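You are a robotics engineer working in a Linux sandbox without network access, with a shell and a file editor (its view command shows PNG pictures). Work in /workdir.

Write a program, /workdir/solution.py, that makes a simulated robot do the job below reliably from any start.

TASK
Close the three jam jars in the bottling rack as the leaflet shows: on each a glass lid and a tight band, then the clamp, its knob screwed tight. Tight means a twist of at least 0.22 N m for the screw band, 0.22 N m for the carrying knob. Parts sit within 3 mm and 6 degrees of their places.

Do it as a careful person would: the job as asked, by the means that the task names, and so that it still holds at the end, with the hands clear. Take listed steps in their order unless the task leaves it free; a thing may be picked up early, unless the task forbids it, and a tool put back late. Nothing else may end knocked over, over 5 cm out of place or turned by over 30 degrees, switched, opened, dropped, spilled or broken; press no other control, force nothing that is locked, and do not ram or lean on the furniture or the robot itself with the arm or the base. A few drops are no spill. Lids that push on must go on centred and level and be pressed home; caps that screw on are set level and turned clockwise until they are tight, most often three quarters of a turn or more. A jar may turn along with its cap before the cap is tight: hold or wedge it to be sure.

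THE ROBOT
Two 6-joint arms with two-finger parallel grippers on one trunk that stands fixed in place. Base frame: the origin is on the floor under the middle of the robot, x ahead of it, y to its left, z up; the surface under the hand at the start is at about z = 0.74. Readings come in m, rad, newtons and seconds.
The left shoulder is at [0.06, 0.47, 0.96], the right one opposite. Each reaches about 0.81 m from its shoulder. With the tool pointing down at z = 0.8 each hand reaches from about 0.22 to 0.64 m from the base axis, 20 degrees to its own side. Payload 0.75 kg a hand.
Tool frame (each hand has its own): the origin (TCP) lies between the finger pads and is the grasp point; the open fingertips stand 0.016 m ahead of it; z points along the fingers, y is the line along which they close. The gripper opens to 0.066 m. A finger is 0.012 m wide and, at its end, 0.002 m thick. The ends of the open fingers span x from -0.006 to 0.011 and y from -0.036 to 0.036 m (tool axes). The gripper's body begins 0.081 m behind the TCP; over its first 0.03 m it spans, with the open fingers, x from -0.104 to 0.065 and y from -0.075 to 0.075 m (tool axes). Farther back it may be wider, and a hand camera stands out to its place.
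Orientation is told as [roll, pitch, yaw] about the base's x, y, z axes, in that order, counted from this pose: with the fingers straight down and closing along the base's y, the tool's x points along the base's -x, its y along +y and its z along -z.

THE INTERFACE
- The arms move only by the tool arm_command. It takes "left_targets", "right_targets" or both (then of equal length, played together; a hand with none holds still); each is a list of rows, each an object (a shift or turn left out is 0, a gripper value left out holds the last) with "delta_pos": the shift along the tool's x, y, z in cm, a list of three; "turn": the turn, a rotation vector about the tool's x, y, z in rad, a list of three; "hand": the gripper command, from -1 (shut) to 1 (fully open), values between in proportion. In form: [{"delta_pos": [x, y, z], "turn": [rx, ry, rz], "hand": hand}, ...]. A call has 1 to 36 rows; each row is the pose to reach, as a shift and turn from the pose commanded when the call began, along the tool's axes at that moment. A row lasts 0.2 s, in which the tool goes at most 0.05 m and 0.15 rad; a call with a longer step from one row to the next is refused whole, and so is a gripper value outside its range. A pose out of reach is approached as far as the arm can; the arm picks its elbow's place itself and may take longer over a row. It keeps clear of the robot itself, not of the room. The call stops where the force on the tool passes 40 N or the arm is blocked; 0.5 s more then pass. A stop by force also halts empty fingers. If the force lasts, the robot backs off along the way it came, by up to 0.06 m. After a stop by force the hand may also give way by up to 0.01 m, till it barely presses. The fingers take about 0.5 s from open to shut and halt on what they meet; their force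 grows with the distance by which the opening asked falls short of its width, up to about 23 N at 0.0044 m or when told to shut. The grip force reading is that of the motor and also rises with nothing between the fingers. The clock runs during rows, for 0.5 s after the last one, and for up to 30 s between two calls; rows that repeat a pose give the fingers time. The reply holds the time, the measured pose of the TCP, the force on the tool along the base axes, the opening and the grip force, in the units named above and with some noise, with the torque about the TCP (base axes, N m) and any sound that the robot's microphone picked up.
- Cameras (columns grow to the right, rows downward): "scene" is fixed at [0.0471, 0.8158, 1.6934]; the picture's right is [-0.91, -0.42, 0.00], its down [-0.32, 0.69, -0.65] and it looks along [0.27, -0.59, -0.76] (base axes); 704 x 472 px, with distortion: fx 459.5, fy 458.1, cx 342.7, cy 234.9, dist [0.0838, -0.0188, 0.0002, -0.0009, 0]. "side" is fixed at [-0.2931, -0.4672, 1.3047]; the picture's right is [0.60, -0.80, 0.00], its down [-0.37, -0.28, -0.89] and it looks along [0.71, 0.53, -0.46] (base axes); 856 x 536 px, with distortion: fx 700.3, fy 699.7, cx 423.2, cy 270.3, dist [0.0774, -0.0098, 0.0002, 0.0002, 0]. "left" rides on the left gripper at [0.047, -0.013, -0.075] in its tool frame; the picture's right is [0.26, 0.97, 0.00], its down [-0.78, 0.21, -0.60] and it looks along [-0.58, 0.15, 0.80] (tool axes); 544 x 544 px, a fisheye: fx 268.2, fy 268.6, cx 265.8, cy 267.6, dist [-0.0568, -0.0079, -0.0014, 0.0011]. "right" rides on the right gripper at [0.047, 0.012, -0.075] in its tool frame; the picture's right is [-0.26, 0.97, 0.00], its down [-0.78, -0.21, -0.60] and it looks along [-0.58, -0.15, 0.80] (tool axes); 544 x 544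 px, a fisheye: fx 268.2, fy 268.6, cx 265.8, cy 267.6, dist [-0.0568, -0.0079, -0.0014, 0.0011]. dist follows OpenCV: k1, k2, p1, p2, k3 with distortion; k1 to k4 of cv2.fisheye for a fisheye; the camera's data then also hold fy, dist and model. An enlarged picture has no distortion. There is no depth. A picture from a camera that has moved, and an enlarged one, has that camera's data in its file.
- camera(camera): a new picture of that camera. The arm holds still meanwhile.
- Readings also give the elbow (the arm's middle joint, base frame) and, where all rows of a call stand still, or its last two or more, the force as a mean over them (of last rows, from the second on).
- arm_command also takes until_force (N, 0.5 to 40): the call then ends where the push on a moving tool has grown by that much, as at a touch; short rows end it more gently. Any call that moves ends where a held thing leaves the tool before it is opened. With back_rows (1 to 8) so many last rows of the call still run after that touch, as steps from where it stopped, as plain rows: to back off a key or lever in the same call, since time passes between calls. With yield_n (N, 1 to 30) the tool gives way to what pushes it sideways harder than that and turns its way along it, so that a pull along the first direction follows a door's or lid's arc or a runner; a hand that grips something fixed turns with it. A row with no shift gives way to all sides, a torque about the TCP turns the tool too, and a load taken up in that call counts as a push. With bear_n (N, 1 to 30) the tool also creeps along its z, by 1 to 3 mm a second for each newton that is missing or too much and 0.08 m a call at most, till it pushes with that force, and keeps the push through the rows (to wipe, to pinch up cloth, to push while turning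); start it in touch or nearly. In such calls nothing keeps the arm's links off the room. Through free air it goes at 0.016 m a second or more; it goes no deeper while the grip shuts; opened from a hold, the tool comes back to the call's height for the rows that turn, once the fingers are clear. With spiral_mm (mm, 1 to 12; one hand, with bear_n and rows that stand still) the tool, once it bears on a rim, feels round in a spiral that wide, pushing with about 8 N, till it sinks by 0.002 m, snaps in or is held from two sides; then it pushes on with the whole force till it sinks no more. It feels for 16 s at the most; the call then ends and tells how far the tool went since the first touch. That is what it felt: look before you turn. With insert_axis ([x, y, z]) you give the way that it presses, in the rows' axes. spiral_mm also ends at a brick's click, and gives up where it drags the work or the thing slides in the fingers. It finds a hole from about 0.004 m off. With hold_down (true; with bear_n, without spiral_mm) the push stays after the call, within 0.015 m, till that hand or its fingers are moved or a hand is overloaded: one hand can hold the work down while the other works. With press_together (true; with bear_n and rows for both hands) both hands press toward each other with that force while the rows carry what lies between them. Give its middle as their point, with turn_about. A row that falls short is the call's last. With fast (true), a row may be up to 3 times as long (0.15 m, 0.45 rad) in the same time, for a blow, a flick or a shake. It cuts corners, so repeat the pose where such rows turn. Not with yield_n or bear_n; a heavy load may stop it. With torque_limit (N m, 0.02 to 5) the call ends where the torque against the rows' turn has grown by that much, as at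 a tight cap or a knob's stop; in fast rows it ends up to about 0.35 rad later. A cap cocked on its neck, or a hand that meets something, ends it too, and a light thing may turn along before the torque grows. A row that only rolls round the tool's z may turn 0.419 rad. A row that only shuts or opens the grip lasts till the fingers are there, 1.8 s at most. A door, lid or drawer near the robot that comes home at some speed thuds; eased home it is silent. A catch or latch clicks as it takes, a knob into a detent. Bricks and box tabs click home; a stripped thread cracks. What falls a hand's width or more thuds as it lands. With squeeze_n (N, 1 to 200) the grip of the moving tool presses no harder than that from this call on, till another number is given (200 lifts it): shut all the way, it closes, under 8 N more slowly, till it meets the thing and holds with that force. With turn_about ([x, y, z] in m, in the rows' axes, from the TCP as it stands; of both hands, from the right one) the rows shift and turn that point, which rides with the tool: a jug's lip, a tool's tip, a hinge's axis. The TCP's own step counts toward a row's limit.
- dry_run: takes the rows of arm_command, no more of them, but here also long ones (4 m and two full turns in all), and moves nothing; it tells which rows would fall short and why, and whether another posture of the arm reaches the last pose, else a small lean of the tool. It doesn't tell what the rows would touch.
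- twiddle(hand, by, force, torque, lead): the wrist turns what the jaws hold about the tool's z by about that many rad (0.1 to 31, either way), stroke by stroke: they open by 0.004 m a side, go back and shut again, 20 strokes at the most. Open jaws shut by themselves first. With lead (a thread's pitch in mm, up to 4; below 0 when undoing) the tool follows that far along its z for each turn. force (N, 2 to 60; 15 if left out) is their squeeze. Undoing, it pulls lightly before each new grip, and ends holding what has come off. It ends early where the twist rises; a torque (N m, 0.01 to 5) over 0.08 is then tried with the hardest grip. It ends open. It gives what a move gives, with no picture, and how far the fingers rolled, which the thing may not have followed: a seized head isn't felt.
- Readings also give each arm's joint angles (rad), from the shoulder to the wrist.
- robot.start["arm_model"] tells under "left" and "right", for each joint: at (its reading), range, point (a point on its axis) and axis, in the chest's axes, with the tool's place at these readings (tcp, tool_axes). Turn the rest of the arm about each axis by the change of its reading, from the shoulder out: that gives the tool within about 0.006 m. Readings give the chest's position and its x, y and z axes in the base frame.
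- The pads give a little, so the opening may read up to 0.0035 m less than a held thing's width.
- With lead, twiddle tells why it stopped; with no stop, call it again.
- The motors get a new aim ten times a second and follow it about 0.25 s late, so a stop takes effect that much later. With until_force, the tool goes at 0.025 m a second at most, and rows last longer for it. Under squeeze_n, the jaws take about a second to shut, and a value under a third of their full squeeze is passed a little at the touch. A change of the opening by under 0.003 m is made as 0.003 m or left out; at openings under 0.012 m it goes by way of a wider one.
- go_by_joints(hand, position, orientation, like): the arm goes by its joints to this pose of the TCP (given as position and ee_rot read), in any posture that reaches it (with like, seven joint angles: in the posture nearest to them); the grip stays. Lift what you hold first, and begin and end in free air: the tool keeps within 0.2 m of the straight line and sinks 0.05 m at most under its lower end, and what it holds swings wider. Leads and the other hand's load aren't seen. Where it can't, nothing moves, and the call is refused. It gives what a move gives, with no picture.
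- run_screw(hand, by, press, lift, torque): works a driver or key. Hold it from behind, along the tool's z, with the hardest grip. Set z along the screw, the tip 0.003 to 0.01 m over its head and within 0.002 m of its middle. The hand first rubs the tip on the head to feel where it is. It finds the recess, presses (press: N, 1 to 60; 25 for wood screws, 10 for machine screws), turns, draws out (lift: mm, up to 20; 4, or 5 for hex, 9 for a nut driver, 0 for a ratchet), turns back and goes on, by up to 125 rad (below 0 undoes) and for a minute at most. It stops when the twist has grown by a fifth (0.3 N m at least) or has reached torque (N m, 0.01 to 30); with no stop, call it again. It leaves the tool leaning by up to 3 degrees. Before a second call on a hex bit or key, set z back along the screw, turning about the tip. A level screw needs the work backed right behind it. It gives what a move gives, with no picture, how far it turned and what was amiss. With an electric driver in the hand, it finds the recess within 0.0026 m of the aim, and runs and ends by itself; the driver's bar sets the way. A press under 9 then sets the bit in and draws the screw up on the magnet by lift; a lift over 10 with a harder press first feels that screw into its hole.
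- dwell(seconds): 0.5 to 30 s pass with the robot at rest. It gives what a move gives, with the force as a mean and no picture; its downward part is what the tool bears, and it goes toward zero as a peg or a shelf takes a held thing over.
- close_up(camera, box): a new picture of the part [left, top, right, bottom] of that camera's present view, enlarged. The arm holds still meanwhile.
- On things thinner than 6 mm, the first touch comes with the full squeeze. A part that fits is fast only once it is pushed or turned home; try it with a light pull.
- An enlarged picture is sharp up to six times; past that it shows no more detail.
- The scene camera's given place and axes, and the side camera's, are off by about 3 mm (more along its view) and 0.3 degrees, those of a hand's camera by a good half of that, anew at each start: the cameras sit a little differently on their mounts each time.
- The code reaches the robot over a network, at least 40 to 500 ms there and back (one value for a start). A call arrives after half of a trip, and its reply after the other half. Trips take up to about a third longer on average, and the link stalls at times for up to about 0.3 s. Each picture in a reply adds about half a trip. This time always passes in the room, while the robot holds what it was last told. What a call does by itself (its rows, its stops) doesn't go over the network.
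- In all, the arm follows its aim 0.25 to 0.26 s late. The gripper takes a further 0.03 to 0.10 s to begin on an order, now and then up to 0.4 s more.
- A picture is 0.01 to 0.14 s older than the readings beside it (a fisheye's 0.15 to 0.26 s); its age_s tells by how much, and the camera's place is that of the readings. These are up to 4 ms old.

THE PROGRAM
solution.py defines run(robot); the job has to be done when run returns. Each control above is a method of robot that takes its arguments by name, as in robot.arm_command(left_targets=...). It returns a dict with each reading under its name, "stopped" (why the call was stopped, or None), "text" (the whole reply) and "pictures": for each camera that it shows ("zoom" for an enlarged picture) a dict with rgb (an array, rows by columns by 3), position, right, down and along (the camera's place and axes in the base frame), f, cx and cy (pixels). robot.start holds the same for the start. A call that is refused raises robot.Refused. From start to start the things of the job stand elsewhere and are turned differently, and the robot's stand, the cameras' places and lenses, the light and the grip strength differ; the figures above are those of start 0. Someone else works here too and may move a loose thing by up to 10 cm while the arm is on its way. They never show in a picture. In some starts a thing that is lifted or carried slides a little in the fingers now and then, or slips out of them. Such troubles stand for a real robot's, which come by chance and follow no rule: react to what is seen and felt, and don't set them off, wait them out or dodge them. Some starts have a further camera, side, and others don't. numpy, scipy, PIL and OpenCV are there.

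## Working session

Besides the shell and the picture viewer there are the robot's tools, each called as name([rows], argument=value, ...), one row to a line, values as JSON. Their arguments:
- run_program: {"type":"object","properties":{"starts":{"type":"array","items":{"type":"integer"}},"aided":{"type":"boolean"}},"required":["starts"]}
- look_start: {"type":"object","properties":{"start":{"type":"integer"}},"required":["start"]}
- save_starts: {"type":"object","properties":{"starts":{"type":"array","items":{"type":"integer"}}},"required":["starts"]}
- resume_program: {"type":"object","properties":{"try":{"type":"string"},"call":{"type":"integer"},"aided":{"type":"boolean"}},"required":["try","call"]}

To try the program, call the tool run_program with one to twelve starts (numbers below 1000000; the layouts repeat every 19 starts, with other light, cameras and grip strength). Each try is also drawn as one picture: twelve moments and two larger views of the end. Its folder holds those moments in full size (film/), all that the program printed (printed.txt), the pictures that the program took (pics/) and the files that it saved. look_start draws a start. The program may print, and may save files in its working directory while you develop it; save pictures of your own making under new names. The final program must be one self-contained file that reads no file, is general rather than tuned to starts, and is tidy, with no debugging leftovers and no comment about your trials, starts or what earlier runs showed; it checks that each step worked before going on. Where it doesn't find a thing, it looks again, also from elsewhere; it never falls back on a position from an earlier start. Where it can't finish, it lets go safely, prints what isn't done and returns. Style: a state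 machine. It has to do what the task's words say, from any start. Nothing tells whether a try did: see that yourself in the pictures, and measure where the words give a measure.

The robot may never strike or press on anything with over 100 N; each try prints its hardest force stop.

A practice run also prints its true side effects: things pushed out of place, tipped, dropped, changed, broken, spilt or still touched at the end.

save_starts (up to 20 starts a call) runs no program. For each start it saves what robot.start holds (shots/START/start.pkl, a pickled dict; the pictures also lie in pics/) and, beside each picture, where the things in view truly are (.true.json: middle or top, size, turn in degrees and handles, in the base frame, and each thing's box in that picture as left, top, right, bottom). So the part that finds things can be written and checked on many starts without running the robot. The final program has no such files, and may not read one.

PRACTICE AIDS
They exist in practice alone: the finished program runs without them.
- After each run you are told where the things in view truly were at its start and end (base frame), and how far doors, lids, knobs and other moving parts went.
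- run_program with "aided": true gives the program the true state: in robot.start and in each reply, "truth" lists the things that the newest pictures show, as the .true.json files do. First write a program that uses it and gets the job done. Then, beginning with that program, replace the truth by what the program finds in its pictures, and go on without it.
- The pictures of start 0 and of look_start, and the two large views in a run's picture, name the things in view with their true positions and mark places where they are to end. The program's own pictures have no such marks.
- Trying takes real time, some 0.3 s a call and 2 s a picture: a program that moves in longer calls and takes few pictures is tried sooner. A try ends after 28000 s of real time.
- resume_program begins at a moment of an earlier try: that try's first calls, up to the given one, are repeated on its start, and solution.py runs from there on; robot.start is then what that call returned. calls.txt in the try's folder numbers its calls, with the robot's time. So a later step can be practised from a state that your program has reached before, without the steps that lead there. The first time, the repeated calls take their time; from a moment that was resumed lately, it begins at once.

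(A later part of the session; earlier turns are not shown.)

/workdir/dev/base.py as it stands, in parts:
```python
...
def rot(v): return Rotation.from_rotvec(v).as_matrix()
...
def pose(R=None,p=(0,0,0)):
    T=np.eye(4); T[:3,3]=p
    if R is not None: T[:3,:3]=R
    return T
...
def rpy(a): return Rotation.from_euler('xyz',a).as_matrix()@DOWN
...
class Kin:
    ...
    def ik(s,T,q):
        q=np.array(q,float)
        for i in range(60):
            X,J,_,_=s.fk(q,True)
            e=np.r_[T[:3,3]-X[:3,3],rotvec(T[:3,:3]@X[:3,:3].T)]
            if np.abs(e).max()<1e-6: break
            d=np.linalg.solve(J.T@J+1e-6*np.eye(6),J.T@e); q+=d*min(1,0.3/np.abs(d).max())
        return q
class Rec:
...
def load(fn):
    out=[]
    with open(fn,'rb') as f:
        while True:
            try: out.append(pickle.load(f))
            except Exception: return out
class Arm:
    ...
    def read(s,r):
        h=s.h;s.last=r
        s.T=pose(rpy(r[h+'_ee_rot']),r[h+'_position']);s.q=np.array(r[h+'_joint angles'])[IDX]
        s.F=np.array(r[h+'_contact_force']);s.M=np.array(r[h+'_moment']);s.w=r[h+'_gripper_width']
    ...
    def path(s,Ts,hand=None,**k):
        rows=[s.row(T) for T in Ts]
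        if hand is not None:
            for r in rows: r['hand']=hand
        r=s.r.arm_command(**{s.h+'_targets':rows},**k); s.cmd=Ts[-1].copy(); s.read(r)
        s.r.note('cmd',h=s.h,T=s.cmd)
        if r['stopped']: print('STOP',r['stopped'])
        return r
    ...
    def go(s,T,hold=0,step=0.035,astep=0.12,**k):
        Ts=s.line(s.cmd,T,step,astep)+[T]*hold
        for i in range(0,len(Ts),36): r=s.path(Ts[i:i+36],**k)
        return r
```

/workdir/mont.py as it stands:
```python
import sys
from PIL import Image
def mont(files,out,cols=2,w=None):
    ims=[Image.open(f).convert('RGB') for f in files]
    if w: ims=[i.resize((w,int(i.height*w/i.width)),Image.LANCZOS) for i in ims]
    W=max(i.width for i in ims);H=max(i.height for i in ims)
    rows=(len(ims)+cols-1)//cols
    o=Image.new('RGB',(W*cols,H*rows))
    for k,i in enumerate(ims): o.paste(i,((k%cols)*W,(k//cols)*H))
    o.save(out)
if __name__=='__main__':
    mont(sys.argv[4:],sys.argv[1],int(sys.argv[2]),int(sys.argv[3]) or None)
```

run_program(starts=[8], aided=true)

```text
start 8: the program ran to its end; ended at 190 s after 109 calls; force stops 0; side effects: none; picture: runs/004_start8/film.png
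truly, at the start (base frame, m): plum jam jar middle [0.342, 0.145, 0.777], turned 160.0 degrees; glass lid middle [0.446, 0.253, 0.759], turned -134.0 degrees; plum jam jar middle [0.665, 0.141, 0.789], turned 164.0 degrees; glass lid middle [0.35, 0.309, 0.747], turned -109.0 degrees; plum jam jar middle [0.633, 0.296, 0.789], turned -153.0 degrees; glass lid middle [0.452, 0.138, 0.759], turned -16.0 degrees; three-armed clamp middle [0.646, -0.211, 0.76], turned 10.0 degrees; screw band middle [0.433, -0.307, 0.762], turned 54.0 degrees; screw band middle [0.331, -0.112, 0.75], turned -111.0 degrees; screw band middle [0.405, -0.22, 0.762], turned 113.0 degrees; carrying knob middle [0.477, -0.163, 0.769], turned -47.0 degrees; bottling rack middle [0.495, 0.0, 0.814], turned -90.0 degrees; preserving board middle [0.535, 0.0, 0.746], turned -90.0 degrees
truly, at the end (base frame, m): plum jam jar middle [0.342, 0.145, 0.777], turned 160.0 degrees; glass lid middle [0.446, 0.253, 0.759], turned -134.0 degrees; plum jam jar middle [0.665, 0.141, 0.789], turned 164.0 degrees; glass lid middle [0.35, 0.309, 0.747], turned -109.0 degrees; plum jam jar middle [0.633, 0.296, 0.789], turned -153.0 degrees; glass lid middle [0.452, 0.138, 0.759], turned -16.0 degrees; three-armed clamp middle [0.646, -0.211, 0.76], turned 10.0 degrees; screw band middle [0.433, -0.307, 0.762], turned 54.0 degrees; screw band middle [0.331, -0.112, 0.75], turned -111.0 degrees; screw band middle [0.405, -0.22, 0.762], turned 113.0 degrees; carrying knob middle [0.477, -0.163, 0.769], turned -47.0 degrees
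7.2705] [ 0.0016 -0.0143 -0.0041  0.0028 -0.0049 -0.0051] [2.1 2.  5. ] 1.6 1.2
right 5 [-0.3386 -0.8658  3.1508] [-0.002  -0.0049  0.0005  0.0061  0.0039 -0.0083] [-25.1 -24.   -7.4] 1.5 1.4
right 6 [ -1.5119   0.4557 -15.3944] [-0.0005  0.0248  0.0048  0.0077  0.002   0.0014] [-5.4 -1.6 -6.7] 1.8 1.2
right 7 [  3.5123   0.2949 -15.4606] [-0.0067  0.0334 -0.0055  0.013  -0.0028 -0.0109] [22.9  9.9  1.5] 1.3 1.4
right 8 [ 3.6533  1.9677 -8.6494] [-0.0041  0.0269 -0.0072  0.0122 -0.0025 -0.0043] [17.4  8.4  3.8] 1.3 1.1
right 9 [-1.7359 -4.5434  2.0899] [-0.0025 -0.0137  0.0145 -0.0026  0.0043 -0.0042] [-13.8 -14.9  -5.7] 1.5 1.1
right 10 [-1.948  -0.3557  1.6094] [-0.0008 -0.0066  0.0061  0.0031  0.0043 -0.0001] [-23.1 -10.7  -5.6] 1.4 1.4
right 11 [ 2.5221  0.1894 -7.0446] [-0.0089  0.022  -0.0056  0.0157  0.0024 -0.0209] [15.1  8.1  3.2] 1.3 1.1
right 12 [-0.4583 -0.582   3.2259] [-0.0001 -0.0047 -0.0003 -0.0007  0.0037 -0.001 ] [-24.4 -18.   -5.9] 1.6 1.0
right 13 [  3.8216   2.3049 -12.0091] [-0.0031  0.0355 -0.0129  0.0051  0.0024  0.007 ] [16.9 11.9  1.6] 1.3 1.4
right 14 [-1.9757  0.6606  2.1207] [ 0.0001 -0.006   0.0048  0.0087  0.0032  0.0024] [-12.8  -5.4   0. ] 1.3 1.1
right 15 [  0.2785  -0.9917 -21.1441] [-0.0039  0.0336  0.0057  0.0095 -0.0027 -0.0051] [12.9  9.  -1.4] 1.4 1.1
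right 16 [-0.3301 -0.9382  3.6071] [-0.0041 -0.0083  0.0026  0.0061  0.0032  0.0047] [-20.1 -17.5  -6.7] 1.4 1.5
right 17 [ 1.2043  0.2879 -4.5674] [-0.0045  0.0168 -0.0068  0.0073  0.0088 -0.0054] [14.6  8.1  5.8] 1.4 1.1
right 18 [ 0.6332 -2.4062  2.0746] [-0.0032 -0.006   0.0028  0.0038  0.0043 -0.0033] [-3.7 -8.1 -0.4] 1.7 1.2
right 19 [-1.755  -0.3348  3.7095] [-0.0008 -0.01    0.0055  0.0041  0.0012  0.0031] [-20.4 -15.9  -8. ] 1.1 1.4
right 20 [-0.5757  2.6279  5.2611] [ 0.0021 -0.0052 -0.0085  0.0067  0.0042  0.0082] [-11.5  -6.1  -1.2] 1.8 1.1
right 21 [ 0.0004 -0.7635  2.9071] [-0.0026 -0.0005 -0.0087  0.0057  0.0067 -0.0077] [-24.2 -24.6 -11.4] 1.9 1.1
right 22 [ 0.9691  1.5253 -4.3047] [ 0.003   0.0155 -0.0027 -0.0028  0.0016  0.005 ] [12.1 10.4  5.6] 1.6 1.5
right 23 [-2.5781 -0.9617  1.7762] [-0.0043 -0.0107  0.008   0.0102  0.0021 -0.0064] [-15.3  -6.5  -7.6] 1.4 1.1
right 24 [-2.4795 -2.2248  2.4731] [-0.0041 -0.0115  0.0125  0.0095  0.0037 -0.0001] [-22.2 -11.8  -3.4] 1.5 1.1
right 25 [-0.7345 -1.4924  2.5888] [-0.0021 -0.0082  0.0061  0.0036  0.0017 -0.0057] [-20.2 -27.5  -7.6] 1.7 1.4
taken dict_keys(['stopped', 'text', 'taken', 'truth', 'pictures'])
```

```bash
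cd /workdir; ls runs; cut -c1-200 runs/*_start8/printed.txt
```

```text
002_start0
004_start8
[{'name': 'plum jam jar', 'centre': [0.342, 0.145, 0.777], 'size': [0.05, 0.058, 0.074], 'yaw': 160.0, 'tilt': 0, 'foot_top_z': [0.74, 0.814]}, {'name': 'glass lid', 'centre': [0.446, 0.253, 0.759], '
left 0 [-1.3589  0.1661  2.465 ] [-0.0001 -0.0105  0.0111  0.0018 -0.0039  0.0024] [-23.3  10.8  -8.6] 1.9 1.8
left 1 [0.272  1.1132 2.8016] [-0.0023 -0.0117  0.0089  0.0038 -0.0063 -0.0047] [-14.   16.5  -3.2] 1.9 1.5
left 2 [-2.1117 -1.3441  3.2884] [ 0.0037 -0.0041 -0.0016  0.0036  0.0069  0.0034] [-24.5  20.4  -6.9] 1.3 1.8
left 3 [  2.6412  -3.731  -10.1852] [-0.0014  0.0252 -0.006   0.0138 -0.0064 -0.0035] [ 16.1 -11.    3.8] 1.6 1.3
left 4 [-1.075   1.1893  4.2057] [-0.0017 -0.0135  0.0101  0.0049 -0.0019 -0.0058] [-19.2  21.8  -6.7] 2.4 1.8
left 5 [ 3.3962 -1.1726 -6.5518] [-0.0032  0.021  -0.0061  0.0047 -0.0036 -0.0018] [12.7 -9.9  1.3] 2.5 1.2
left 6 [-0.4293  1.0078  4.0593] [-0.0004 -0.0083  0.0021  0.0023  0.0005 -0.0032] [-14.9  24.1  -6.3] 1.8 1.5
left 7 [ -1.038   -0.3093 -16.8904] [ 0.0044  0.0342 -0.0117 -0.0081  0.0124  0.0076] [ 17.2 -21.4   0.7] 1.4 1.2
left 8 [ 1.8211 -0.4973 -6.8132] [-0.0027  0.021  -0.0034  0.0056 -0.0014 -0.0004] [14.8 -6.5 -1.1] 2.1 1.4
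left 9 [-2.1943  1.2851  2.2125] [-0.0052 -0.0101  0.0081  0.0101  0.0012 -0.0005] [-14.5   7.1  -4.6] 2.7 1.5
left 10 [-1.064   2.1204 -8.0371] [-0.0052  0.0069  0.0145  0.0088 -0.0068 -0.0043] [-2.4  4.8 -7. ] 2.1 1.9
left 11 [-2.056  -2.2156  2.1352] [ 0.0022 -0.0055 -0.0008  0.0108  0.0061  0.0033] [-18.2   7.   -3.6] 2.6 1.4
left 12 [ 3.109   0.0325 -6.7923] [-0.0033  0.0151  0.003   0.0023 -0.0119 -0.0113] [15.  -5.5  2.9] 1.7 1.6
left 13 [-0.7701 -0.165   1.4644] [-0.0023 -0.0066  0.0077  0.0079 -0.0032  0.    ] [-29.1   7.8  -6.4] 2.2 1.5
left 14 [ 2.9723 -1.862  -5.6248] [-0.0029  0.0197 -0.0045  0.0042 -0.0081 -0.0076] [ 12.5 -10.4   1.2] 3.7 1.6
left 15 [-1.0775  3.0014  2.3726] [-0.0021 -0.0091  0.0071 -0.0019  0.003  -0.0001] [-13.5  11.7  -5.4] 1.9 1.7
left 16 [ 2.0724 -1.7865  4.432 ] [ 0.0002 -0.0047 -0.0077  0.0087 -0.0003 -0.0022] [-5.1  1.3  1.3] 1.5 1.5
left 17 [-0.4886  1.8348  3.0644] [-0.0021 -0.0131  0.0105 -0.0004 -0.0041  0.    ] [-9.3 12.7 -2.9] 2.0 1.2
left 18 [ -1.4124   0.2674 -12.5829] [-0.0035  0.0155  0.0172  0.0095 -0.0072 -0.0073] [ 0.7 -2.1 -7.1] 1.9 1.5
left 19 [-0.6268  0.8669  2.8845] [-0.0041 -0.0067  0.0014  0.0111  0.0035 -0.0018] [-22.8  17.8  -6.5] 1.5 1.3
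left 20 [ 1.7107 -2.0844 -7.9681] [ 0.0005  0.0223 -0.0042  0.006  -0.0019  0.0006] [15.1 -6.8 -0.3] 1.6 1.6
left 21 [-1.7067  1.938   3.0525] [-0.0005 -0.0125  0.0087  0.0009  0.0033 -0.0031] [-7.7 10.  -0.1] 1.5 1.2
left 22 [ 0.8136 -1.7903 -7.6682] [ 0.0021  0.0212 -0.0073 -0.0026 -0.002   0.005 ] [ 10.7 -12.5  -1.9] 1.4 1.6
left 23 [-0.5358  0.3037 -8.81  ] [-0.0034  0.0183  0.0096  0.0067 -0.0018 -0.01  ] [-0.4 -1.3 -8.6] 2.0 1.1
left 24 [-0.0803  0.682   6.4676] [-0.0063 -0.0131 -0.0003  0.0139  0.0048 -0.005 ] [-0.6  0.7  4.9] 2.0 1.4
left 25 [-1.377   3.0421  2.6308] [-0.0031 -0.0165  0.0187  0.0012 -0.0091 -0.0087] [-12.4  11.1  -3.9] 1.6 1.2
taken dict_keys(['stopped', 'text', 'taken', 'truth', 'pictures'])
right 0 [-4.1952  0.6191  1.9282] [-0.0009 -0.0115  0.0128  0.0127  0.0034 -0.0022] [-17.9  -7.6  -1.7] 2.9 1.8
right 1 [ 1.0656  0.3791 -3.2229] [-0.0028  0.0102 -0.0048  0.0035  0.0006 -0.0085] [11.7  8.4  4.1] 2.6 1.2
right 2 [-2.1003  0.9956  2.4738] [ 0.0001 -0.0077  0.0046  0.0068  0.0021  0.005 ] [-13.7  -7.4   0.6] 2.2 1.2
right 3 [  3.6599   0.3706 -10.2412] [-0.0061  0.0262 -0.008   0.0097  0.0037 -0.0083] [17.8  9.5  3.5] 1.5 1.7
right 4 [0.9456 1.8735 7.2705] [ 0.0016 -0.0143 -0.0041  0.0028 -0.0049 -0.0051] [2.1 2.  5. ] 1.6 1.2
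right 5 [-0.3386 -0.8658  3.1508] [-0.002  -0.0049  0.0005  0.0061  0.0039 -0.0083] [-25.1 -24.   -7.4] 1.5 1.4
right 6 [ -1.5119   0.4557 -15.3944] [-0.0005  0.0248  0.0048  0.0077  0.002   0.0014] [-5.4 -1.6 -6.7] 1.8 1.2
right 7 [  3.5123   0.2949 -15.4606] [-0.0067  0.0334 -0.0055  0.013  -0.0028 -0.0109] [22.9  9.9  1.5] 1.3 1.4
right 8 [ 3.6533  1.9677 -8.6494] [-0.0041  0.0269 -0.0072  0.0122 -0.0025 -0.0043] [17.4  8.4  3.8] 1.3 1.1
right 9 [-1.7359 -4.5434  2.0899] [-0.0025 -0.0137  0.0145 -0.0026  0.0043 -0.0042] [-13.8 -14.9  -5.7] 1.5 1.1
right 10 [-1.948  -0.3557  1.6094] [-0.0008 -0.0066  0.0061  0.0031  0.0043 -0.0001] [-23.1 -10.7  -5.6] 1.4 1.4
right 11 [ 2.5221  0.1894 -7.0446] [-0.0089  0.022  -0.0056  0.0157  0.0024 -0.0209] [15.1  8.1  3.2] 1.3 1.1
right 12 [-0.4583 -0.582   3.2259] [-0.0001 -0.0047 -0.0003 -0.0007  0.0037 -0.001 ] [-24.4 -18.   -5.9] 1.6 1.0
right 13 [  3.8216   2.3049 -12.0091] [-0.0031  0.0355 -0.0129  0.0051  0.0024  0.007 ] [16.9 11.9  1.6] 1.3 1.4
right 14 [-1.9757  0.6606  2.1207] [ 0.0001 -0.006   0.0048  0.0087  0.0032  0.0024] [-12.8  -5.4   0. ] 1.3 1.1
right 15 [  0.2785  -0.9917 -21.1441] [-0.0039  0.0336  0.0057  0.0095 -0.0027 -0.0051] [12.9  9.  -1.4] 1.4 1.1
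right 16 [-0.3301 -0.9382  3.6071] [-0.0041 -0.0083  0.0026  0.0061  0.0032  0.0047] [-20.1 -17.5  -6.7] 1.4 1.5
right 17 [ 1.2043  0.2879 -4.5674] [-0.0045  0.0168 -0.0068  0.0073  0.0088 -0.0054] [14.6  8.1  5.8] 1.4 1.1
right 18 [ 0.6332 -2.4062  2.0746] [-0.0032 -0.006   0.0028  0.0038  0.0043 -0.0033] [-3.7 -8.1 -0.4] 1.7 1.2
right 19 [-1.755  -0.3348  3.7095] [-0.0008 -0.01    0.0055  0.0041  0.0012  0.0031] [-20.4 -15.9  -8. ] 1.1 1.4
right 20 [-0.5757  2.6279  5.2611] [ 0.0021 -0.0052 -0.0085  0.0067  0.0042  0.0082] [-11.5  -6.1  -1.2] 1.8 1.1
right 21 [ 0.0004 -0.7635  2.9071] [-0.0026 -0.0005 -0.0087  0.0057  0.0067 -0.0077] [-24.2 -24.6 -11.4] 1.9 1.1
right 22 [ 0.9691  1.5253 -4.3047] [ 0.003   0.0155 -0.0027 -0.0028  0.0016  0.005 ] [12.1 10.4  5.6] 1.6 1.5
right 23 [-2.5781 -0.9617  1.7762] [-0.0043 -0.0107  0.008   0.0102  0.0021 -0.0064] [-15.3  -6.5  -7.6] 1.4 1.1
right 24 [-2.4795 -2.2248  2.4731] [-0.0041 -0.0115  0.0125  0.0095  0.0037 -0.0001] [-22.2 -11.8  -3.4] 1.5 1.1
right 25 [-0.7345 -1.4924  2.5888] [-0.0021 -0.0082  0.0061  0.0036  0.0017 -0.0057] [-20.2 -27.5  -7.6] 1.7 1.4
taken dict_keys(['stopped', 'text', 'taken', 'truth', 'pictures'])
```

```bash
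cd /workdir; ls runs/004_start8/pics | head -20; python3 mont.py tmp/a.png 3 0 $(ls runs/004_start8/pics/*_left.png | sed -n '2,4p') $(ls runs/004_start8/pics/*_right.png | sed -n '8,10p')
```

```text
000_left.json
000_left.png
000_right.json
000_right.png
000_scene.json
000_scene.png
000_side.json
000_side.png
005_left.json
005_left.png
007_left.json
007_left.png
010_left.json
010_left.png
012_left.json
012_left.png
015_left.json
015_left.png
017_left.json
017_left.png
```

View /workdir/tmp/a.png

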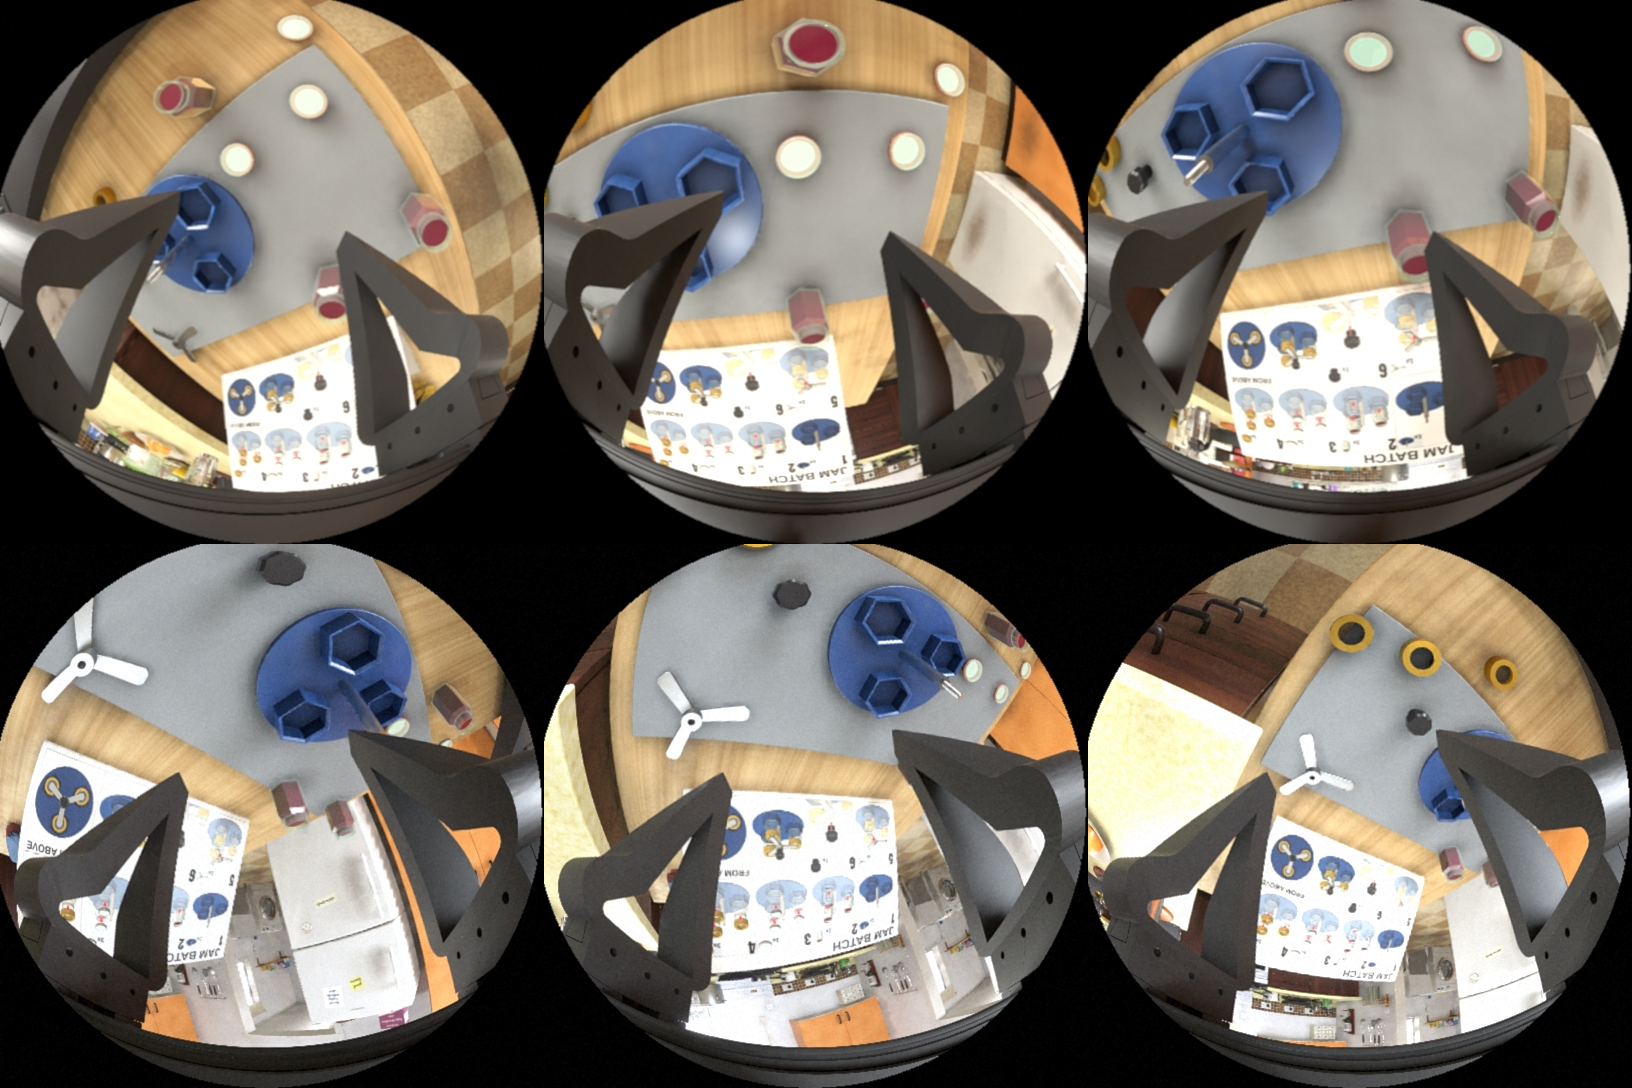

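View /workdir/runs/002_start0/z_rack.png

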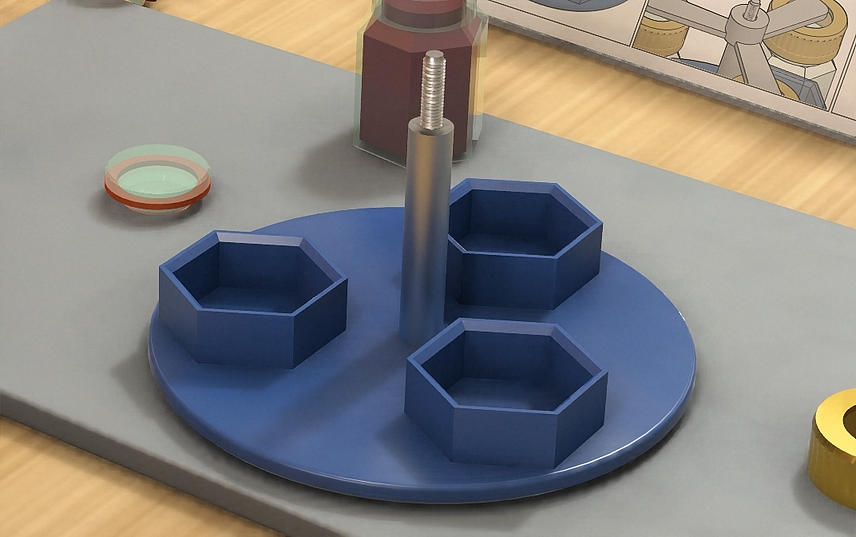

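View /workdir/runs/002_start0/z_rack_s.png

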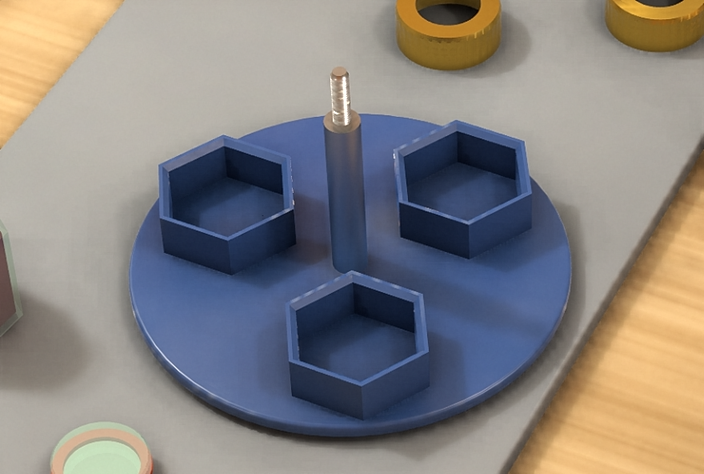

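```bash
cd /workdir; cat > t.py <<'EOF'
import sys,json; sys.path.insert(0,'dev')
from base import *
from scipy.optimize import least_squares
cs=[json.load(open(f'runs/002_start0/pics/{n}_zoom.json')) for n in ('007','014')]
print(cs)
def proj(c,X,d):
    R=np.array([c['right'],c['down'],c['along']]).T@rot(d[:3]); Y=(X-np.array(c['position'])-d[3:])@R
    return Y[:,:2]/Y[:,2:]*c['f']+[c['cx'],c['cy']]
top=[[(160,264),(217,230),(304,235),(348,279),(295,315),(197,310),(406,361),(461,318),(558,319),(608,371),(557,414),(456,409),(467,179),(555,182),(603,223),(556,258),(464,255)],
[(287,303),(351,271),(423,293),(429,349),(363,386),(289,362),(159,164),(224,135),(290,156),(295,208),(229,240),(161,217),(393,150),(457,120),(525,140),(532,192),(469,223),(398,202)]]
bot=[[(161,318),(198,362),(293,367),(346,330),(406,414),(453,463),(554,467),(604,424),(553,309),(599,273)],[(292,394),(364,419),(430,381),(165,251),(232,274),(297,242),(400,236),(470,258),(532,226)]]
post=[[(434,53),(431,126)],[(340,72),(343,121)]]
def res(x):
    r,h,zt,zb,zs,a0=x[:6];o=[]
    for i in (0,1):
        d=x[6+6*i:12+6*i]
        for z,pts in ((zt,top[i]),(zb,bot[i])):
            X=np.array([[0.495+r*np.cos(a)+h*np.cos(b+a0),r*np.sin(a)+h*np.sin(b+a0),0.752+z] for a in np.radians([0,120,240]) for b in np.radians(np.arange(0,360,60))])
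            u=proj(cs[i],X,d)
            for p in pts:
                e=u-p;o+=list(e[np.argmin(np.hypot(*e.T))])
        o+=list((proj(cs[i],np.array([[0.495,0,0.876],[0.495,0,0.752+zs]]),d)-post[i]).ravel())
        o+=list(d/[.005,.005,.005,.004,.004,.004])
    return np.array(o)
s=least_squares(res,np.r_[0.06,0.034,0.03,0.008,0.098,0,np.zeros(12)],x_scale=0.001)
print(s.x*1000,np.std(s.fun))
print('dist',np.linalg.norm(np.array(cs[0]['position'])-[0.495,0,0.85])/cs[0]['f']*1000*np.array([46,23]))
EOF
python3 t.py
```

```text
[{'position': [-0.2931, -0.4672, 1.3047], 'right': [0.6016, -0.7988, 0.0], 'down': [-0.3666, -0.2761, -0.8885], 'along': [0.7097, 0.5345, -0.4589], 'f': 2891.6, 'cx': 153.1, 'cy': 145.9, 'age_s': 0.121}, {'position': [0.0471, 0.8158, 1.6934], 'right': [-0.9074, -0.4203, 0.0], 'down': [-0.3191, 0.6889, -0.6508], 'along': [0.2735, -0.5905, -0.7593], 'f': 2899.5, 'cx': 494.6, 'cy': 473.0, 'age_s': 0.109}]
[61.8469 34.4391 32.2972 10.6685 95.7121  5.0024  2.4174  1.3953 -0.1281  1.1819 -0.8677  2.5839  0.3941 -0.5491  3.0666 -0.9874 -2.6505  1.3698] 1.0239907947914058
dist [16.2709  8.1355]
```

```bash
cd /workdir; cat > solution.py <<'EOF'
import sys; sys.path.insert(0,'/workdir/dev')
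from base import *
from PIL import Image
import cv2
def fproj(p,X):
    Y=(np.atleast_2d(X)-p['position'])@np.array([p['right'],p['down'],p['along']]).T
    if p.get('model')=='fisheye':
        r=np.hypot(Y[:,0],Y[:,1]);t=np.arctan2(r,Y[:,2]);k=p['dist'];td=t*(1+k[0]*t**2+k[1]*t**4+k[2]*t**6+k[3]*t**8)
        u=Y[:,:2]*(td/r)[:,None]
    else:
        u=Y[:,:2]/Y[:,2:];r2=(u**2).sum(1);k=p['dist'];u=u*(1+k[0]*r2+k[1]*r2*r2)[:,None]
    return u*[p['f'],p['fy']]+[p['cx'],p['cy']]
def run(robot):
    robot=Rec(robot)
    L=Arm(robot,'left');R=Arm(robot,'right')
    R.go(pose(rpy([0,0,0]),[0.32,-0.4,1.1]))
    L.go(pose(rpy([0,0,0]),[0.32,0.4,1.1]))
    for cam in ('side','scene'):
        p=robot.start['pictures'][cam]
        for i,t in enumerate(robot.start['truth']):
            if t['name'] in('preserving board','bottling rack'): continue
            u=fproj(p,t['centre'])[0]; h=max(t['size'])*0.8*p['f']/np.linalg.norm(p['position']-t['centre'])
            r=robot.close_up(camera=cam,box=[u[0]-h,u[1]-h,u[0]+h,u[1]+h])
            Image.fromarray(r['pictures']['zoom']['rgb']).save(f"z_{cam}_{i}_{t['name'].split()[-1]}.png")
    # gripper seen by the side camera
    p=robot.start['pictures']['side']
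    for yaw in (-0.1,1.47):
        for hand in (1,0,-1):
            R.go(pose(rpy([0,0,yaw]),[0.38,-0.25,1.0]),hold=3,hand=hand)
            print(hand,R.w)
            c=R.T[:3,3]+[0,0,0.06];u=fproj(p,c)[0]; h=0.1*p['f']/np.linalg.norm(p['position']-c)
            print(u,h)
            r=robot.camera(camera='side');r=robot.camera(camera='right')
    # friction steps
    T0=pose(rpy([0,0,0]),[0.46,0.05,0.95])
    R.go(T0,hold=3)
    def rep(n): print(n,(R.cmd[:3,3]-T0[:3,3])*1000,(R.T[:3,3]-T0[:3,3])*1000,(R.q-R.k.ik(R.cmd,R.q))*1000,R.F,R.M)
    rep('arrive')
    for i in range(2):
        R.read(robot.dwell(seconds=2));rep('dwell')
    for ax,seq in ((2,[-4,-8,-12,-16,-20,-24,-20,-16,-12,-8,-4,0,4,8,12,16,20,16,12,8,4,0,-4,-8,-12]),):
        for v in seq:
            T=T0.copy();T[ax,3]+=v/1000;R.go(T);rep('step')
    T1=R.cmd.copy()
    for ax in (0,1):
        for v in [2,4,6,8,10,8,6,4,2,0,-2,-4,-2,0]:
            T=T1.copy();T[ax,3]+=v/1000;R.go(T);rep('step')
    for step in (0.002,0.005,0.01,0.02):
        for k in range(2):
            T=T0.copy();T[2,3]+=0.05;R.go(T);rep('up');R.go(T0,step=step);rep('down %g'%step)
EOF
```

```text
(no output)
```

run_program(starts=[17], aided=true)

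```text
start 17: the program ran to its end; ended at 108 s after 114 calls; force stops 0; side effects: none; picture: runs/005_start17/film.png
truly, at the start (base frame, m): plum jam jar middle [0.356, 0.357, 0.777], turned -144.0 degrees; glass lid middle [0.452, 0.427, 0.75], turned 107.0 degrees; plum jam jar middle [0.681, 0.226, 0.789], turned 90.0 degrees; glass lid middle [0.441, 0.302, 0.759], turned -87.0 degrees; plum jam jar middle [0.622, 0.355, 0.789], turned -33.0 degrees; glass lid middle [0.53, 0.268, 0.759], turned -45.0 degrees; three-armed clamp middle [0.618, -0.1, 0.76], turned -90.0 degrees; screw band middle [0.358, -0.194, 0.75], turned -71.0 degrees; screw band middle [0.491, -0.197, 0.762], turned 83.0 degrees; screw band middle [0.355, -0.101, 0.75], turned 7.0 degrees; carrying knob middle [0.471, -0.119, 0.769], turned -40.0 degrees; bottling rack middle [0.495, 0.1, 0.814], turned -90.0 degrees; preserving board middle [0.535, 0.1, 0.746], turned -90.0 degrees
truly, at the end (base frame, m): plum jam jar middle [0.356, 0.357, 0.777], turned -144.0 degrees; glass lid middle [0.452, 0.427, 0.75], turned 107.0 degrees; plum jam jar middle [0.681, 0.226, 0.789], turned 90.0 degrees; glass lid middle [0.441, 0.302, 0.759], turned -87.0 degrees; plum jam jar middle [0.622, 0.355, 0.789], turned -33.0 degrees; glass lid middle [0.53, 0.268, 0.759], turned -45.0 degrees; three-armed clamp middle [0.618, -0.1, 0.76], turned -90.0 degrees; screw band middle [0.358, -0.194, 0.75], turned -71.0 degrees; screw band middle [0.491, -0.197, 0.762], turned 83.0 degrees; screw band middle [0.355, -0.101, 0.75], turned 7.0 degrees; carrying knob middle [0.471, -0.119, 0.769], turned -40.0 degrees; bottling rack middle [0.495, 0.1, 0.814], turned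 -90.0 degrees; preserving board middle [0.535, 0.1, 0.746], turned -90.0 degrees; pastry board middle [0.53, 0.1, 0.534], turned -90.0 degrees
-2. -12.] [-26.2 -97.4 -19.5] [ -66.992  -323.7267  600.        1.435  -254.4721 -510.2853] [-2.7 -3.4 -6. ] [ 0.22 -0.23 -0.02]
step [  0.   0. -12.] [-27.1 -95.9 -18.3] [ -64.8469 -325.8194  600.        1.4357 -255.3755 -511.9618] [-2.5 -4.9 -7. ] [ 0.27 -0.23  0.05]
up [ 0.  0. 50.] [-26.9 -95.5  34.6] [ -64.6101  -28.2469    0.        1.4937   15.2853 -508.0027] [-6.5 -7.7 -0.9] [ 0.23 -0.19  0.03]
down 0.002 [0. 0. 0.] [-28.8 -97.5 -36.2] [ -64.8286 -278.2402  600.        1.4317 -293.9989 -511.6932] [22.2 25.5  3. ] [-0.28  0.3   0.01]
up [ 0.  0. 50.] [-28.  -96.9  35.8] [ -64.6126  -33.5628    0.        1.5064   16.6108 -508.108 ] [-13.8 -15.1  -3.6] [ 0.19 -0.17  0.01]
down 0.002 [0. 0. 0.] [-29.1 -97.8 -37.7] [ -64.8286 -275.7626  600.        1.43   -293.4859 -511.698 ] [23.2 27.2  2.2] [-0.27  0.24  0.03]
up [ 0.  0. 50.] [-28.1 -97.   37.2] [ -64.6118  -34.981     0.        1.5015   20.0081 -508.1092] [-12.5 -14.5  -3.9] [ 0.23 -0.18  0.03]
down 0.005 [0. 0. 0.] [-28.7 -97.5 -35.3] [ -64.8287 -282.219   600.        1.4335 -293.0103 -511.689 ] [22.4 25.5  2.7] [-0.33  0.28  0.  ]
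up [ 0.  0. 50.] [-27.4 -96.4  35.4] [ -66.6025  -31.5871    0.        1.5085   13.6459 -508.1189] [-10.2 -12.7  -2.5] [ 0.25 -0.23 -0.01]
down 0.005 [0. 0. 0.] [-28.6 -97.5 -37.8] [ -64.8277 -277.227   600.        1.4304 -293.0197 -511.6892] [23.  26.2  2. ] [-0.31  0.28  0.01]
up [ 0.  0. 50.] [-27.8 -96.9  35.3] [ -66.6009  -31.6222   -0.        1.5043   16.6498 -508.1101] [-14.1 -17.7  -5.7] [ 0.25 -0.27 -0.01]
down 0.01 [0. 0. 0.] [-27.4 -96.3 -33.2] [ -66.8224 -283.1359  600.        1.4321 -291.0995 -511.6668] [20.6 24.4  3.3] [-0.28  0.25 -0.02]
up [ 0.  0. 50.] [-27.4 -96.5  35.8] [ -66.6019  -31.5449    0.        1.5058   14.5928 -508.1226] [-14.3 -15.3  -4. ] [ 0.27 -0.21  0.  ]
down 0.01 [0. 0. 0.] [-28.7 -97.9 -36.6] [ -66.8257 -279.2459  600.        1.4318 -292.9928 -511.6999] [22.3 26.2  3. ] [-0.3   0.28 -0.03]
up [ 0.  0. 50.] [-28.  -97.6  35.9] [ -66.6039  -33.7092    0.        1.5156   13.7961 -508.0756] [-5.1 -5.3  1.3] [ 0.3  -0.26 -0.04]
down 0.02 [0. 0. 0.] [-28.1 -97.4 -33. ] [ -66.8245 -284.186   600.        1.4332 -291.0443 -511.685 ] [21.  23.3  2.5] [-0.35  0.22  0.04]
up [ 0.  0. 50.] [-27.4 -96.8  35.3] [ -66.599   -29.9787    0.        1.4962   17.9747 -508.1138] [-11.4 -13.6  -3.1] [ 0.23 -0.17 -0.02]
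down 0.02 [0. 0. 0.] [-28.4 -97.7 -38.4] [ -66.8248 -275.2449  600.        1.4298 -294.0045 -511.6984] [24.1 26.7  0.9] [-0.27  0.25  0.01]
```

```bash
cd /workdir; ls runs/*_start17; python3 - <<'EOF'
import re,glob
t=open(glob.glob('/workdir/runs/*_start17/printed.txt')[0]).read()
t=re.sub(r'-?\d+\.\d*(e-?\d+)?',lambda m:'%.1f'%float(m.group()) if abs(float(m.group()))>0.7 else '%.2f'%float(m.group()),t)
print(re.sub(' +',' ',t)[:7000])
EOF
```

```text
calls.txt
film
film.png
log.pkl
pics
printed.txt
solution.py
z_scene_0_jar.png
z_scene_10_knob.png
z_scene_1_lid.png
z_scene_2_jar.png
z_scene_3_lid.png
z_scene_4_jar.png
z_scene_5_lid.png
z_scene_6_clamp.png
z_scene_7_band.png
z_scene_8_band.png
z_scene_9_band.png
z_side_0_jar.png
z_side_10_knob.png
z_side_1_lid.png
z_side_2_jar.png
z_side_3_lid.png
z_side_4_jar.png
z_side_5_lid.png
z_side_6_clamp.png
z_side_7_band.png
z_side_8_band.png
z_side_9_band.png
1 0.07
[385.8 114.5] 138.5
0 0.03
[386.4 114.2] 138.3
-1 0.00
[387.1 114.3 ] 138.1
1 0.07
[385.9 114.2] 137.6
0 0.03
[386.3 114.4 ] 137.6
-1 0.00
[386.0 114.0] 137.5
arrive [0.00 0.00 0.00] [-23.6 -90.3 23.8] [ -62.8 -78.6 -0.00 1.5 55.5 -509.3] [-4.7 -7.1 1.6] [ 0.32 -0.22 0.02]
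dwell [0.00 0.00 0.00] [-23.7 -90.2 23.5] [ -62.8 -79.1 -0.00 1.5 56.0 -509.3] [-0.70 -1.2 2.5] [ 0.29 -0.17 0.05]
dwell [0.00 0.00 0.00] [-24.1 -89.9 23.0 ] [ -62.8 -76.6 -0.00 1.5 56.5 -509.3] [-1.1 -1.3 2.1] [ 0.24 -0.17 0.08]
step [ 0.00 0.00 -4.0] [-24.7 -90.9 3.5] [ -62.8 -49.0 0.00 1.5 62.9 -509.4] [10.3 11.6 2.9] [-0.27 0.26 0.05]
step [ 0.00 0.00 -8.0] [-25.0 -90.9 -6.7] [ -62.8 -37.9 0.00 1.5 60.7 -509.5] [17.4 20.3 2.6] [-0.33 0.29 0.04]
step [ 0.00 0.00 -12.0] [-25.4 -91.4 -15.0 ] [ -62.8 -30.3 0.00 1.4 61.1 -509.6] [22.5 25.7 3.6] [-0.30 0.28 0.03]
step [ 0.00 0.00 -16.0] [-25.4 -91.5 -18.9] [ -62.8 -29.6 -0.00 1.4 60.5 -509.7] [23.6 27.2 3.7] [-0.31 0.28 0.05]
step [ 0.00 0.00 -20.0] [-25.3 -91.2 -21.7] [ -62.9 -30.4 0.00 1.4 59.4 -509.9 ] [23.5 26.4 2.5] [-0.30 0.29 0.04]
step [ 0.00 0.00 -24.0] [-25.3 -91.1 -24.9] [ -62.9 -329.1 600.0 1.4 -242.9 -510.2] [23.9 26.7 3.4] [-0.30 0.27 0.01]
step [ 0.00 0.00 -20.0] [-25.6 -91.7 -24.8] [ -62.9 -323.4 600.0 1.4 -242.6 -510.1] [-0.60 -0.20 -7.5] [ 0.33 -0.26 0.04]
step [ 0.00 0.00 -16.0] [-25.4 -91.6 -18.2] [ -62.8 -31.1 0.00 1.5 58.1 -509.7] [-1.9 -2.4 -7.3] [ 0.30 -0.23 -0.01]
step [ 0.00 0.00 -12.0] [-25.5 -91.7 -12.5] [ -62.8 -35.4 0.00 1.5 60.2 -509.6] [-3.7 -3.9 -7.8] [ 0.32 -0.25 -0.03]
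step [ 0.00 0.00 -8.0] [-25.5 -91.8 -6.3] [ -62.8 -40.1 0.00 1.5 60.9 -509.5] [-5.5 -6.3 -7.0 ] [ 0.32 -0.24 0.04]
step [ 0.00 0.00 -4.0] [-25.5 -91.7 2.2] [ -62.8 -48.2 0.00 1.5 61.1 -509.4] [-7.3 -8.0 -6.3] [ 0.29 -0.25 0.00 ]
step [0.00 0.00 0.00] [-25.1 -91.5 13.3] [ -62.8 -60.9 0.00 1.5 62.7 -509.3] [ -9.5 -11.4 -4.9] [ 0.29 -0.22 0.02]
step [0.00 0.00 4.0] [-25.3 -91.8 24.2] [ -62.8 -73.5 -0.00 1.5 60.4 -509.1 ] [ -8.2 -10.0 -1.1] [ 0.29 -0.28 0.01]
step [0.00 0.00 8.0] [-26.2 -93.1 27.3] [ -62.8 -74.3 0.00 1.5 62.2 -508.9 ] [-5.8 -6.1 -0.10] [ 0.36 -0.26 0.00 ]
step [ 0.00 0.00 12.0] [-26.2 -93.1 27.3] [ -62.8 -68.7 0.00 1.5 58.6 -508.7] [-6.1 -6.3 -0.40] [ 0.33 -0.25 -0.02]
step [ 0.00 0.00 16.0] [-27.2 -93.9 22.7] [ -62.8 -54.7 0.00 1.5 59.5 -508.5] [-2.3 -1.2 -1.6] [ 0.08 -0.10 0.00 ]
step [ 0.00 0.00 20.0] [-26.8 -93.7 23.7] [ -62.8 -50.6 0.00 1.5 52.5 -508.2 ] [-3.7 -4.5 -1.3] [ 0.29 -0.27 -0.01]
step [ 0.00 0.00 16.0] [-27.2 -94.4 3.4] [ -62.8 -21.2 0.00 1.4 53.8 -508.5] [17.4 19.8 1.0 ] [-0.24 0.22 0.01]
step [ 0.00 0.00 12.0] [-27.4 -94.5 0.10] [ -62.8 -22.4 0.00 1.4 52.1 -508.6] [20.4 23.0 3.8] [-0.25 0.28 0.02]
step [0.00 0.00 8.0] [-27.2 -94.4 -3.8] [ -62.8 -21.1 -0.00 1.4 51.9 -508.8] [22.5 25.4 4.0 ] [-0.27 0.28 -0.02]
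step [0.00 0.00 4.0] [-27.4 -94.6 -7.6] [ -62.8 -21.9 0.00 1.4 50.7 -509.0] [23.6 27.2 3.5] [-0.30 0.23 -0.01]
step [0.00 0.00 0.00] [-27.2 -94.8 -11.4] [ -62.9 -318.4 600.0 1.4 -250.8 -509.9] [24.2 27.5 3.4] [-0.27 0.27 0.00 ]
step [ 0.00 0.00 -4.0] [-28.1 -95.3 -15.3] [ -64.8 -317.8 600.0 1.4 -251.4 -509.6] [24.4 28.9 3.9] [-0.29 0.24 -0.03]
step [ 0.00 0.00 -8.0] [-28.2 -95.8 -19.1] [ -64.8 -317.1 600.0 1.4 -252.2 -509.8] [24.3 28.3 2.9] [-0.30 0.26 0.02]
step [ 0.00 0.00 -12.0] [-27.9 -95.6 -21.8] [ -64.8 -319.3 600.0 1.4 -252.9 -509.9] [23.3 28.4 2.6] [-0.31 0.26 -0.03]
step [ 2.0 0.00 -12.0] [-27.3 -95.0 -18.9] [ -62.4 -323.7 600.0 1.4 -254.5 -507.4] [-5.8 -6.8 -8.0 ] [ 0.29 -0.25 0.00 ]
step [ 4.0 0.00 -12.0] [-25.4 -93.1 -10.0 ] [ -60.0 -339.5 600.0 1.4 -253.6 -504.7] [-12.8 -14.1 -7.3] [ 0.27 -0.24 -0.06]
step [ 6.0 0.00 -12.0] [-23.5 -92.1 -2.9] [ -59.6 -350.8 600.0 1.5 -256.1 -502.1] [-19.0 -21.4 -6.4] [ 0.30 -0.23 -0.07]
step [ 8.0 0.00 -12.0] [-21.3 -90.9 0.00 ] [ -57.2 -59.1 0.00 1.5 47.1 -501.3] [-19.4 -21.3 -6.4] [ 0.29 -0.26 -0.06]
step [ 10.0 0.00 -12.0] [-20.4 -89.8 0.50] [ -56.8 -59.4 0.00 1.5 48.3 -498.8] [-18.7 -19.6 -6.3] [ 0.29 -0.22 -0.03]
step [ 8.0 0.00 -12.0] [-21.5 -91.2 -8.0 ] [ -59.2 -44.2 0.00 1.5 48.0 -501.3] [11.4 13.7 4.9] [-0.29 0.25 -0.02]
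step [ 6.0 0.00 -12.0] [-22.9 -92.9 -18.6] [ -61.7 -26.8 0.00 1.5 48.2 -504.8] [19.0 22.8 3.6] [-0.30 0.25 0.00 ]
step [ 4.0 0.00 -12.0] [-23.7 -93.5 -22.4] [ -64.0 -317.4 600.0 1.4 -254.6 -506.7] [23.1 26.3 3.7] [-0.31 0.29 0.04]
step [ 2.0 0.00 -12.0] [-25.0 -94.9 -23.6] [ -64.4 -314.6 600.0 1.4 -254.6 -509.3] [25.4 26.6 3.2] [-0.31 0.32 0.04]
step [ 0.00 0.00 -12.0] [-26.9 -96.0 -22.6] [ -66.8 -316.8 600.0 1.4 -252.5 -511.9] [24.6 27.6 3.0 ] [-0.32 0.26 0.07]
step [ -2.0 0.00 -12.0] [-29.4 -96.6 -22.6] [ -65.3 -317.9 600.0 1.4 -253.3 -512.5 ] [23.1 25.2 2.9] [-0.19 0.19 0.06]
step [ -4.0 0.00 -12.0] [-30.8 -97.3 -22.4] [ -67.7 -317.5 600.0 1.4 -250.7 -513.1] [24.8 26.6 3.5] [-0.26 0.26 0.04]
step [ -2.0 0.00 -12.0] [-30.8 -97.2 -22.1] [ -65.3 -319.0 600.0 1.4 -251.2 -510.6] [-3.0 -4.0 -7.0] [ 0.08 -0.08 0.05]
step [ 0.00 0.00 -12.0] [-28.2 -94.7 -11.3] [ -62.9 -337.3 600.0 1.4 -252.9 -508.0] [-10.6 -13.7 -7.0 ] [ 0.30 -0.25 0.04]
step [ 0.00 2.0 -12.0] [-27.5 -93.5 -6.2] [ -64.7 -347.8 600.0 1.4 -253.3 -509.6] [-16.0 -17.9 -6.7] [ 0.33 -0.26 0.01]
step [ 0.00 4.0 -12.0] [-28.9 -92.2 -5.7] [ -63.5 -347.9 600.0 1.4 -254.2 -508.2] [-16.5 -19.9 -7.0 ] [ 0.33 -0.26 0.06]
step [ 0.00 6.0 -12.0] [-29.1 -90.4 -0.40] [ -61.4 -356.9 600.0 1.5 -254.2 -507.8] [-19.8 -23.6 -7.2] [ 0.32 -0.24 0.05]
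step [ 0.00 8.0 -12.0] [-29.8 -88.6 -0.70] [ -62.2 -357.9 600.0 1.5 -253.1 -505.3] [-19.7 -23.3 -6.5] [ 0.32 -0.23 0.03]
step [ 0.00 10.0 -12.0] [-30.9 -86.8 -0.30] [ -60.0 -357.5 600.0 1.5 -253.5 -503.8] [-20.5 -23.3 -6.7] [ 0.31 -0.25 0.03]
step [ 0.00 8.0 -12.0] [-31.0 -86.8 -0.40] [ -58.2 -357.9 600.0 1.5 -253.1 -502.3] [3.5 5.2 5.6] [-0.23 0.25 0.02]
step [ 0.00 6.0 -12.0] [-29.9 -88.6 -2.0 ] [ -58.4 -354.8 600.0 1.4 -253.2 -502.7] [6.7 9.0 5.5] [-0.28 0.28 -0.05]
step [ 0.00 4.0 -12.0] [-29.4 -90.1 -5.8] [ -59.5 -347.3 600.0 1.4 -251.8 -502.2] [7.6 8.9 4.2] [-0.27 0.17 -0.04]
step [ 0.00 2.0 -12.0] [-29.0 -92.1 -9.6] [ -61.7 -339.8 600.0 1.4 -251.4 -504.6] [13.2 16.2 5.5] [-0.32 0.26 -0.05]
step [ 0.00 0.00 -12.0] [-28.5 -93.4 -12.2] [ -61.8 -334.7 600.0 1.4 -253.5 -504.9] [10.9 13.3 3.3] [-0.22 0.19 0.00 ]
step [ 0.00 -2.0 -12.0] [-28.1 -95.5 -18.0 ] [ -63.0 -325.2 600.0 1.4 -255.0 -506.3] [20.1 24.2 3.8] [-0.31 0.27 -0.07]
step [ 0.00 -4.0 -12.0] [-26.8 -97.6 -20.8] [ -65.1 -320.1 600.0 1.4 -254.1 -508.6] [22.3 26.4 3.7] [-0.34 0.31 0.00 ]
step [ 0.00 -2.0 -12.0] [-26.2 -97.4 -19.5] [ -67.0 -323.7 600.0 1.4 -254.5 -510.3] [-2.7 -3.4 -6.0 ] [ 0.22 -0.23 -0.02]
step [ 0.00 0.00 -12.0] [-27.1 -95.9 -18.3] [ -64.8 -325.8 600.0 1.4 -255.4 -512.0] [-2.5 -4.9 -7.0 ] [ 0.27 -0.23 0.05]
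up [ 0.00 0.00 50.0] [-26.9 -95.5 34.6] [ -64.6 -28.2 0.00 1.5 15.3 -508.0] [-6.5 -7.7 -0.9] [ 0.23 -0.19 0.03]
down 0.00 [0.00 0.00 0.00] [-28.8 -97.5 -36.2] [ -64.8 -278.2 600.0 1.4 -294.0 -511.7] [22.2 25.5 3.0 ] [-0.28 0.30 0.01]
up [ 0.00 0.00 50.0] [-28.0 -96.9 35.8] [
```

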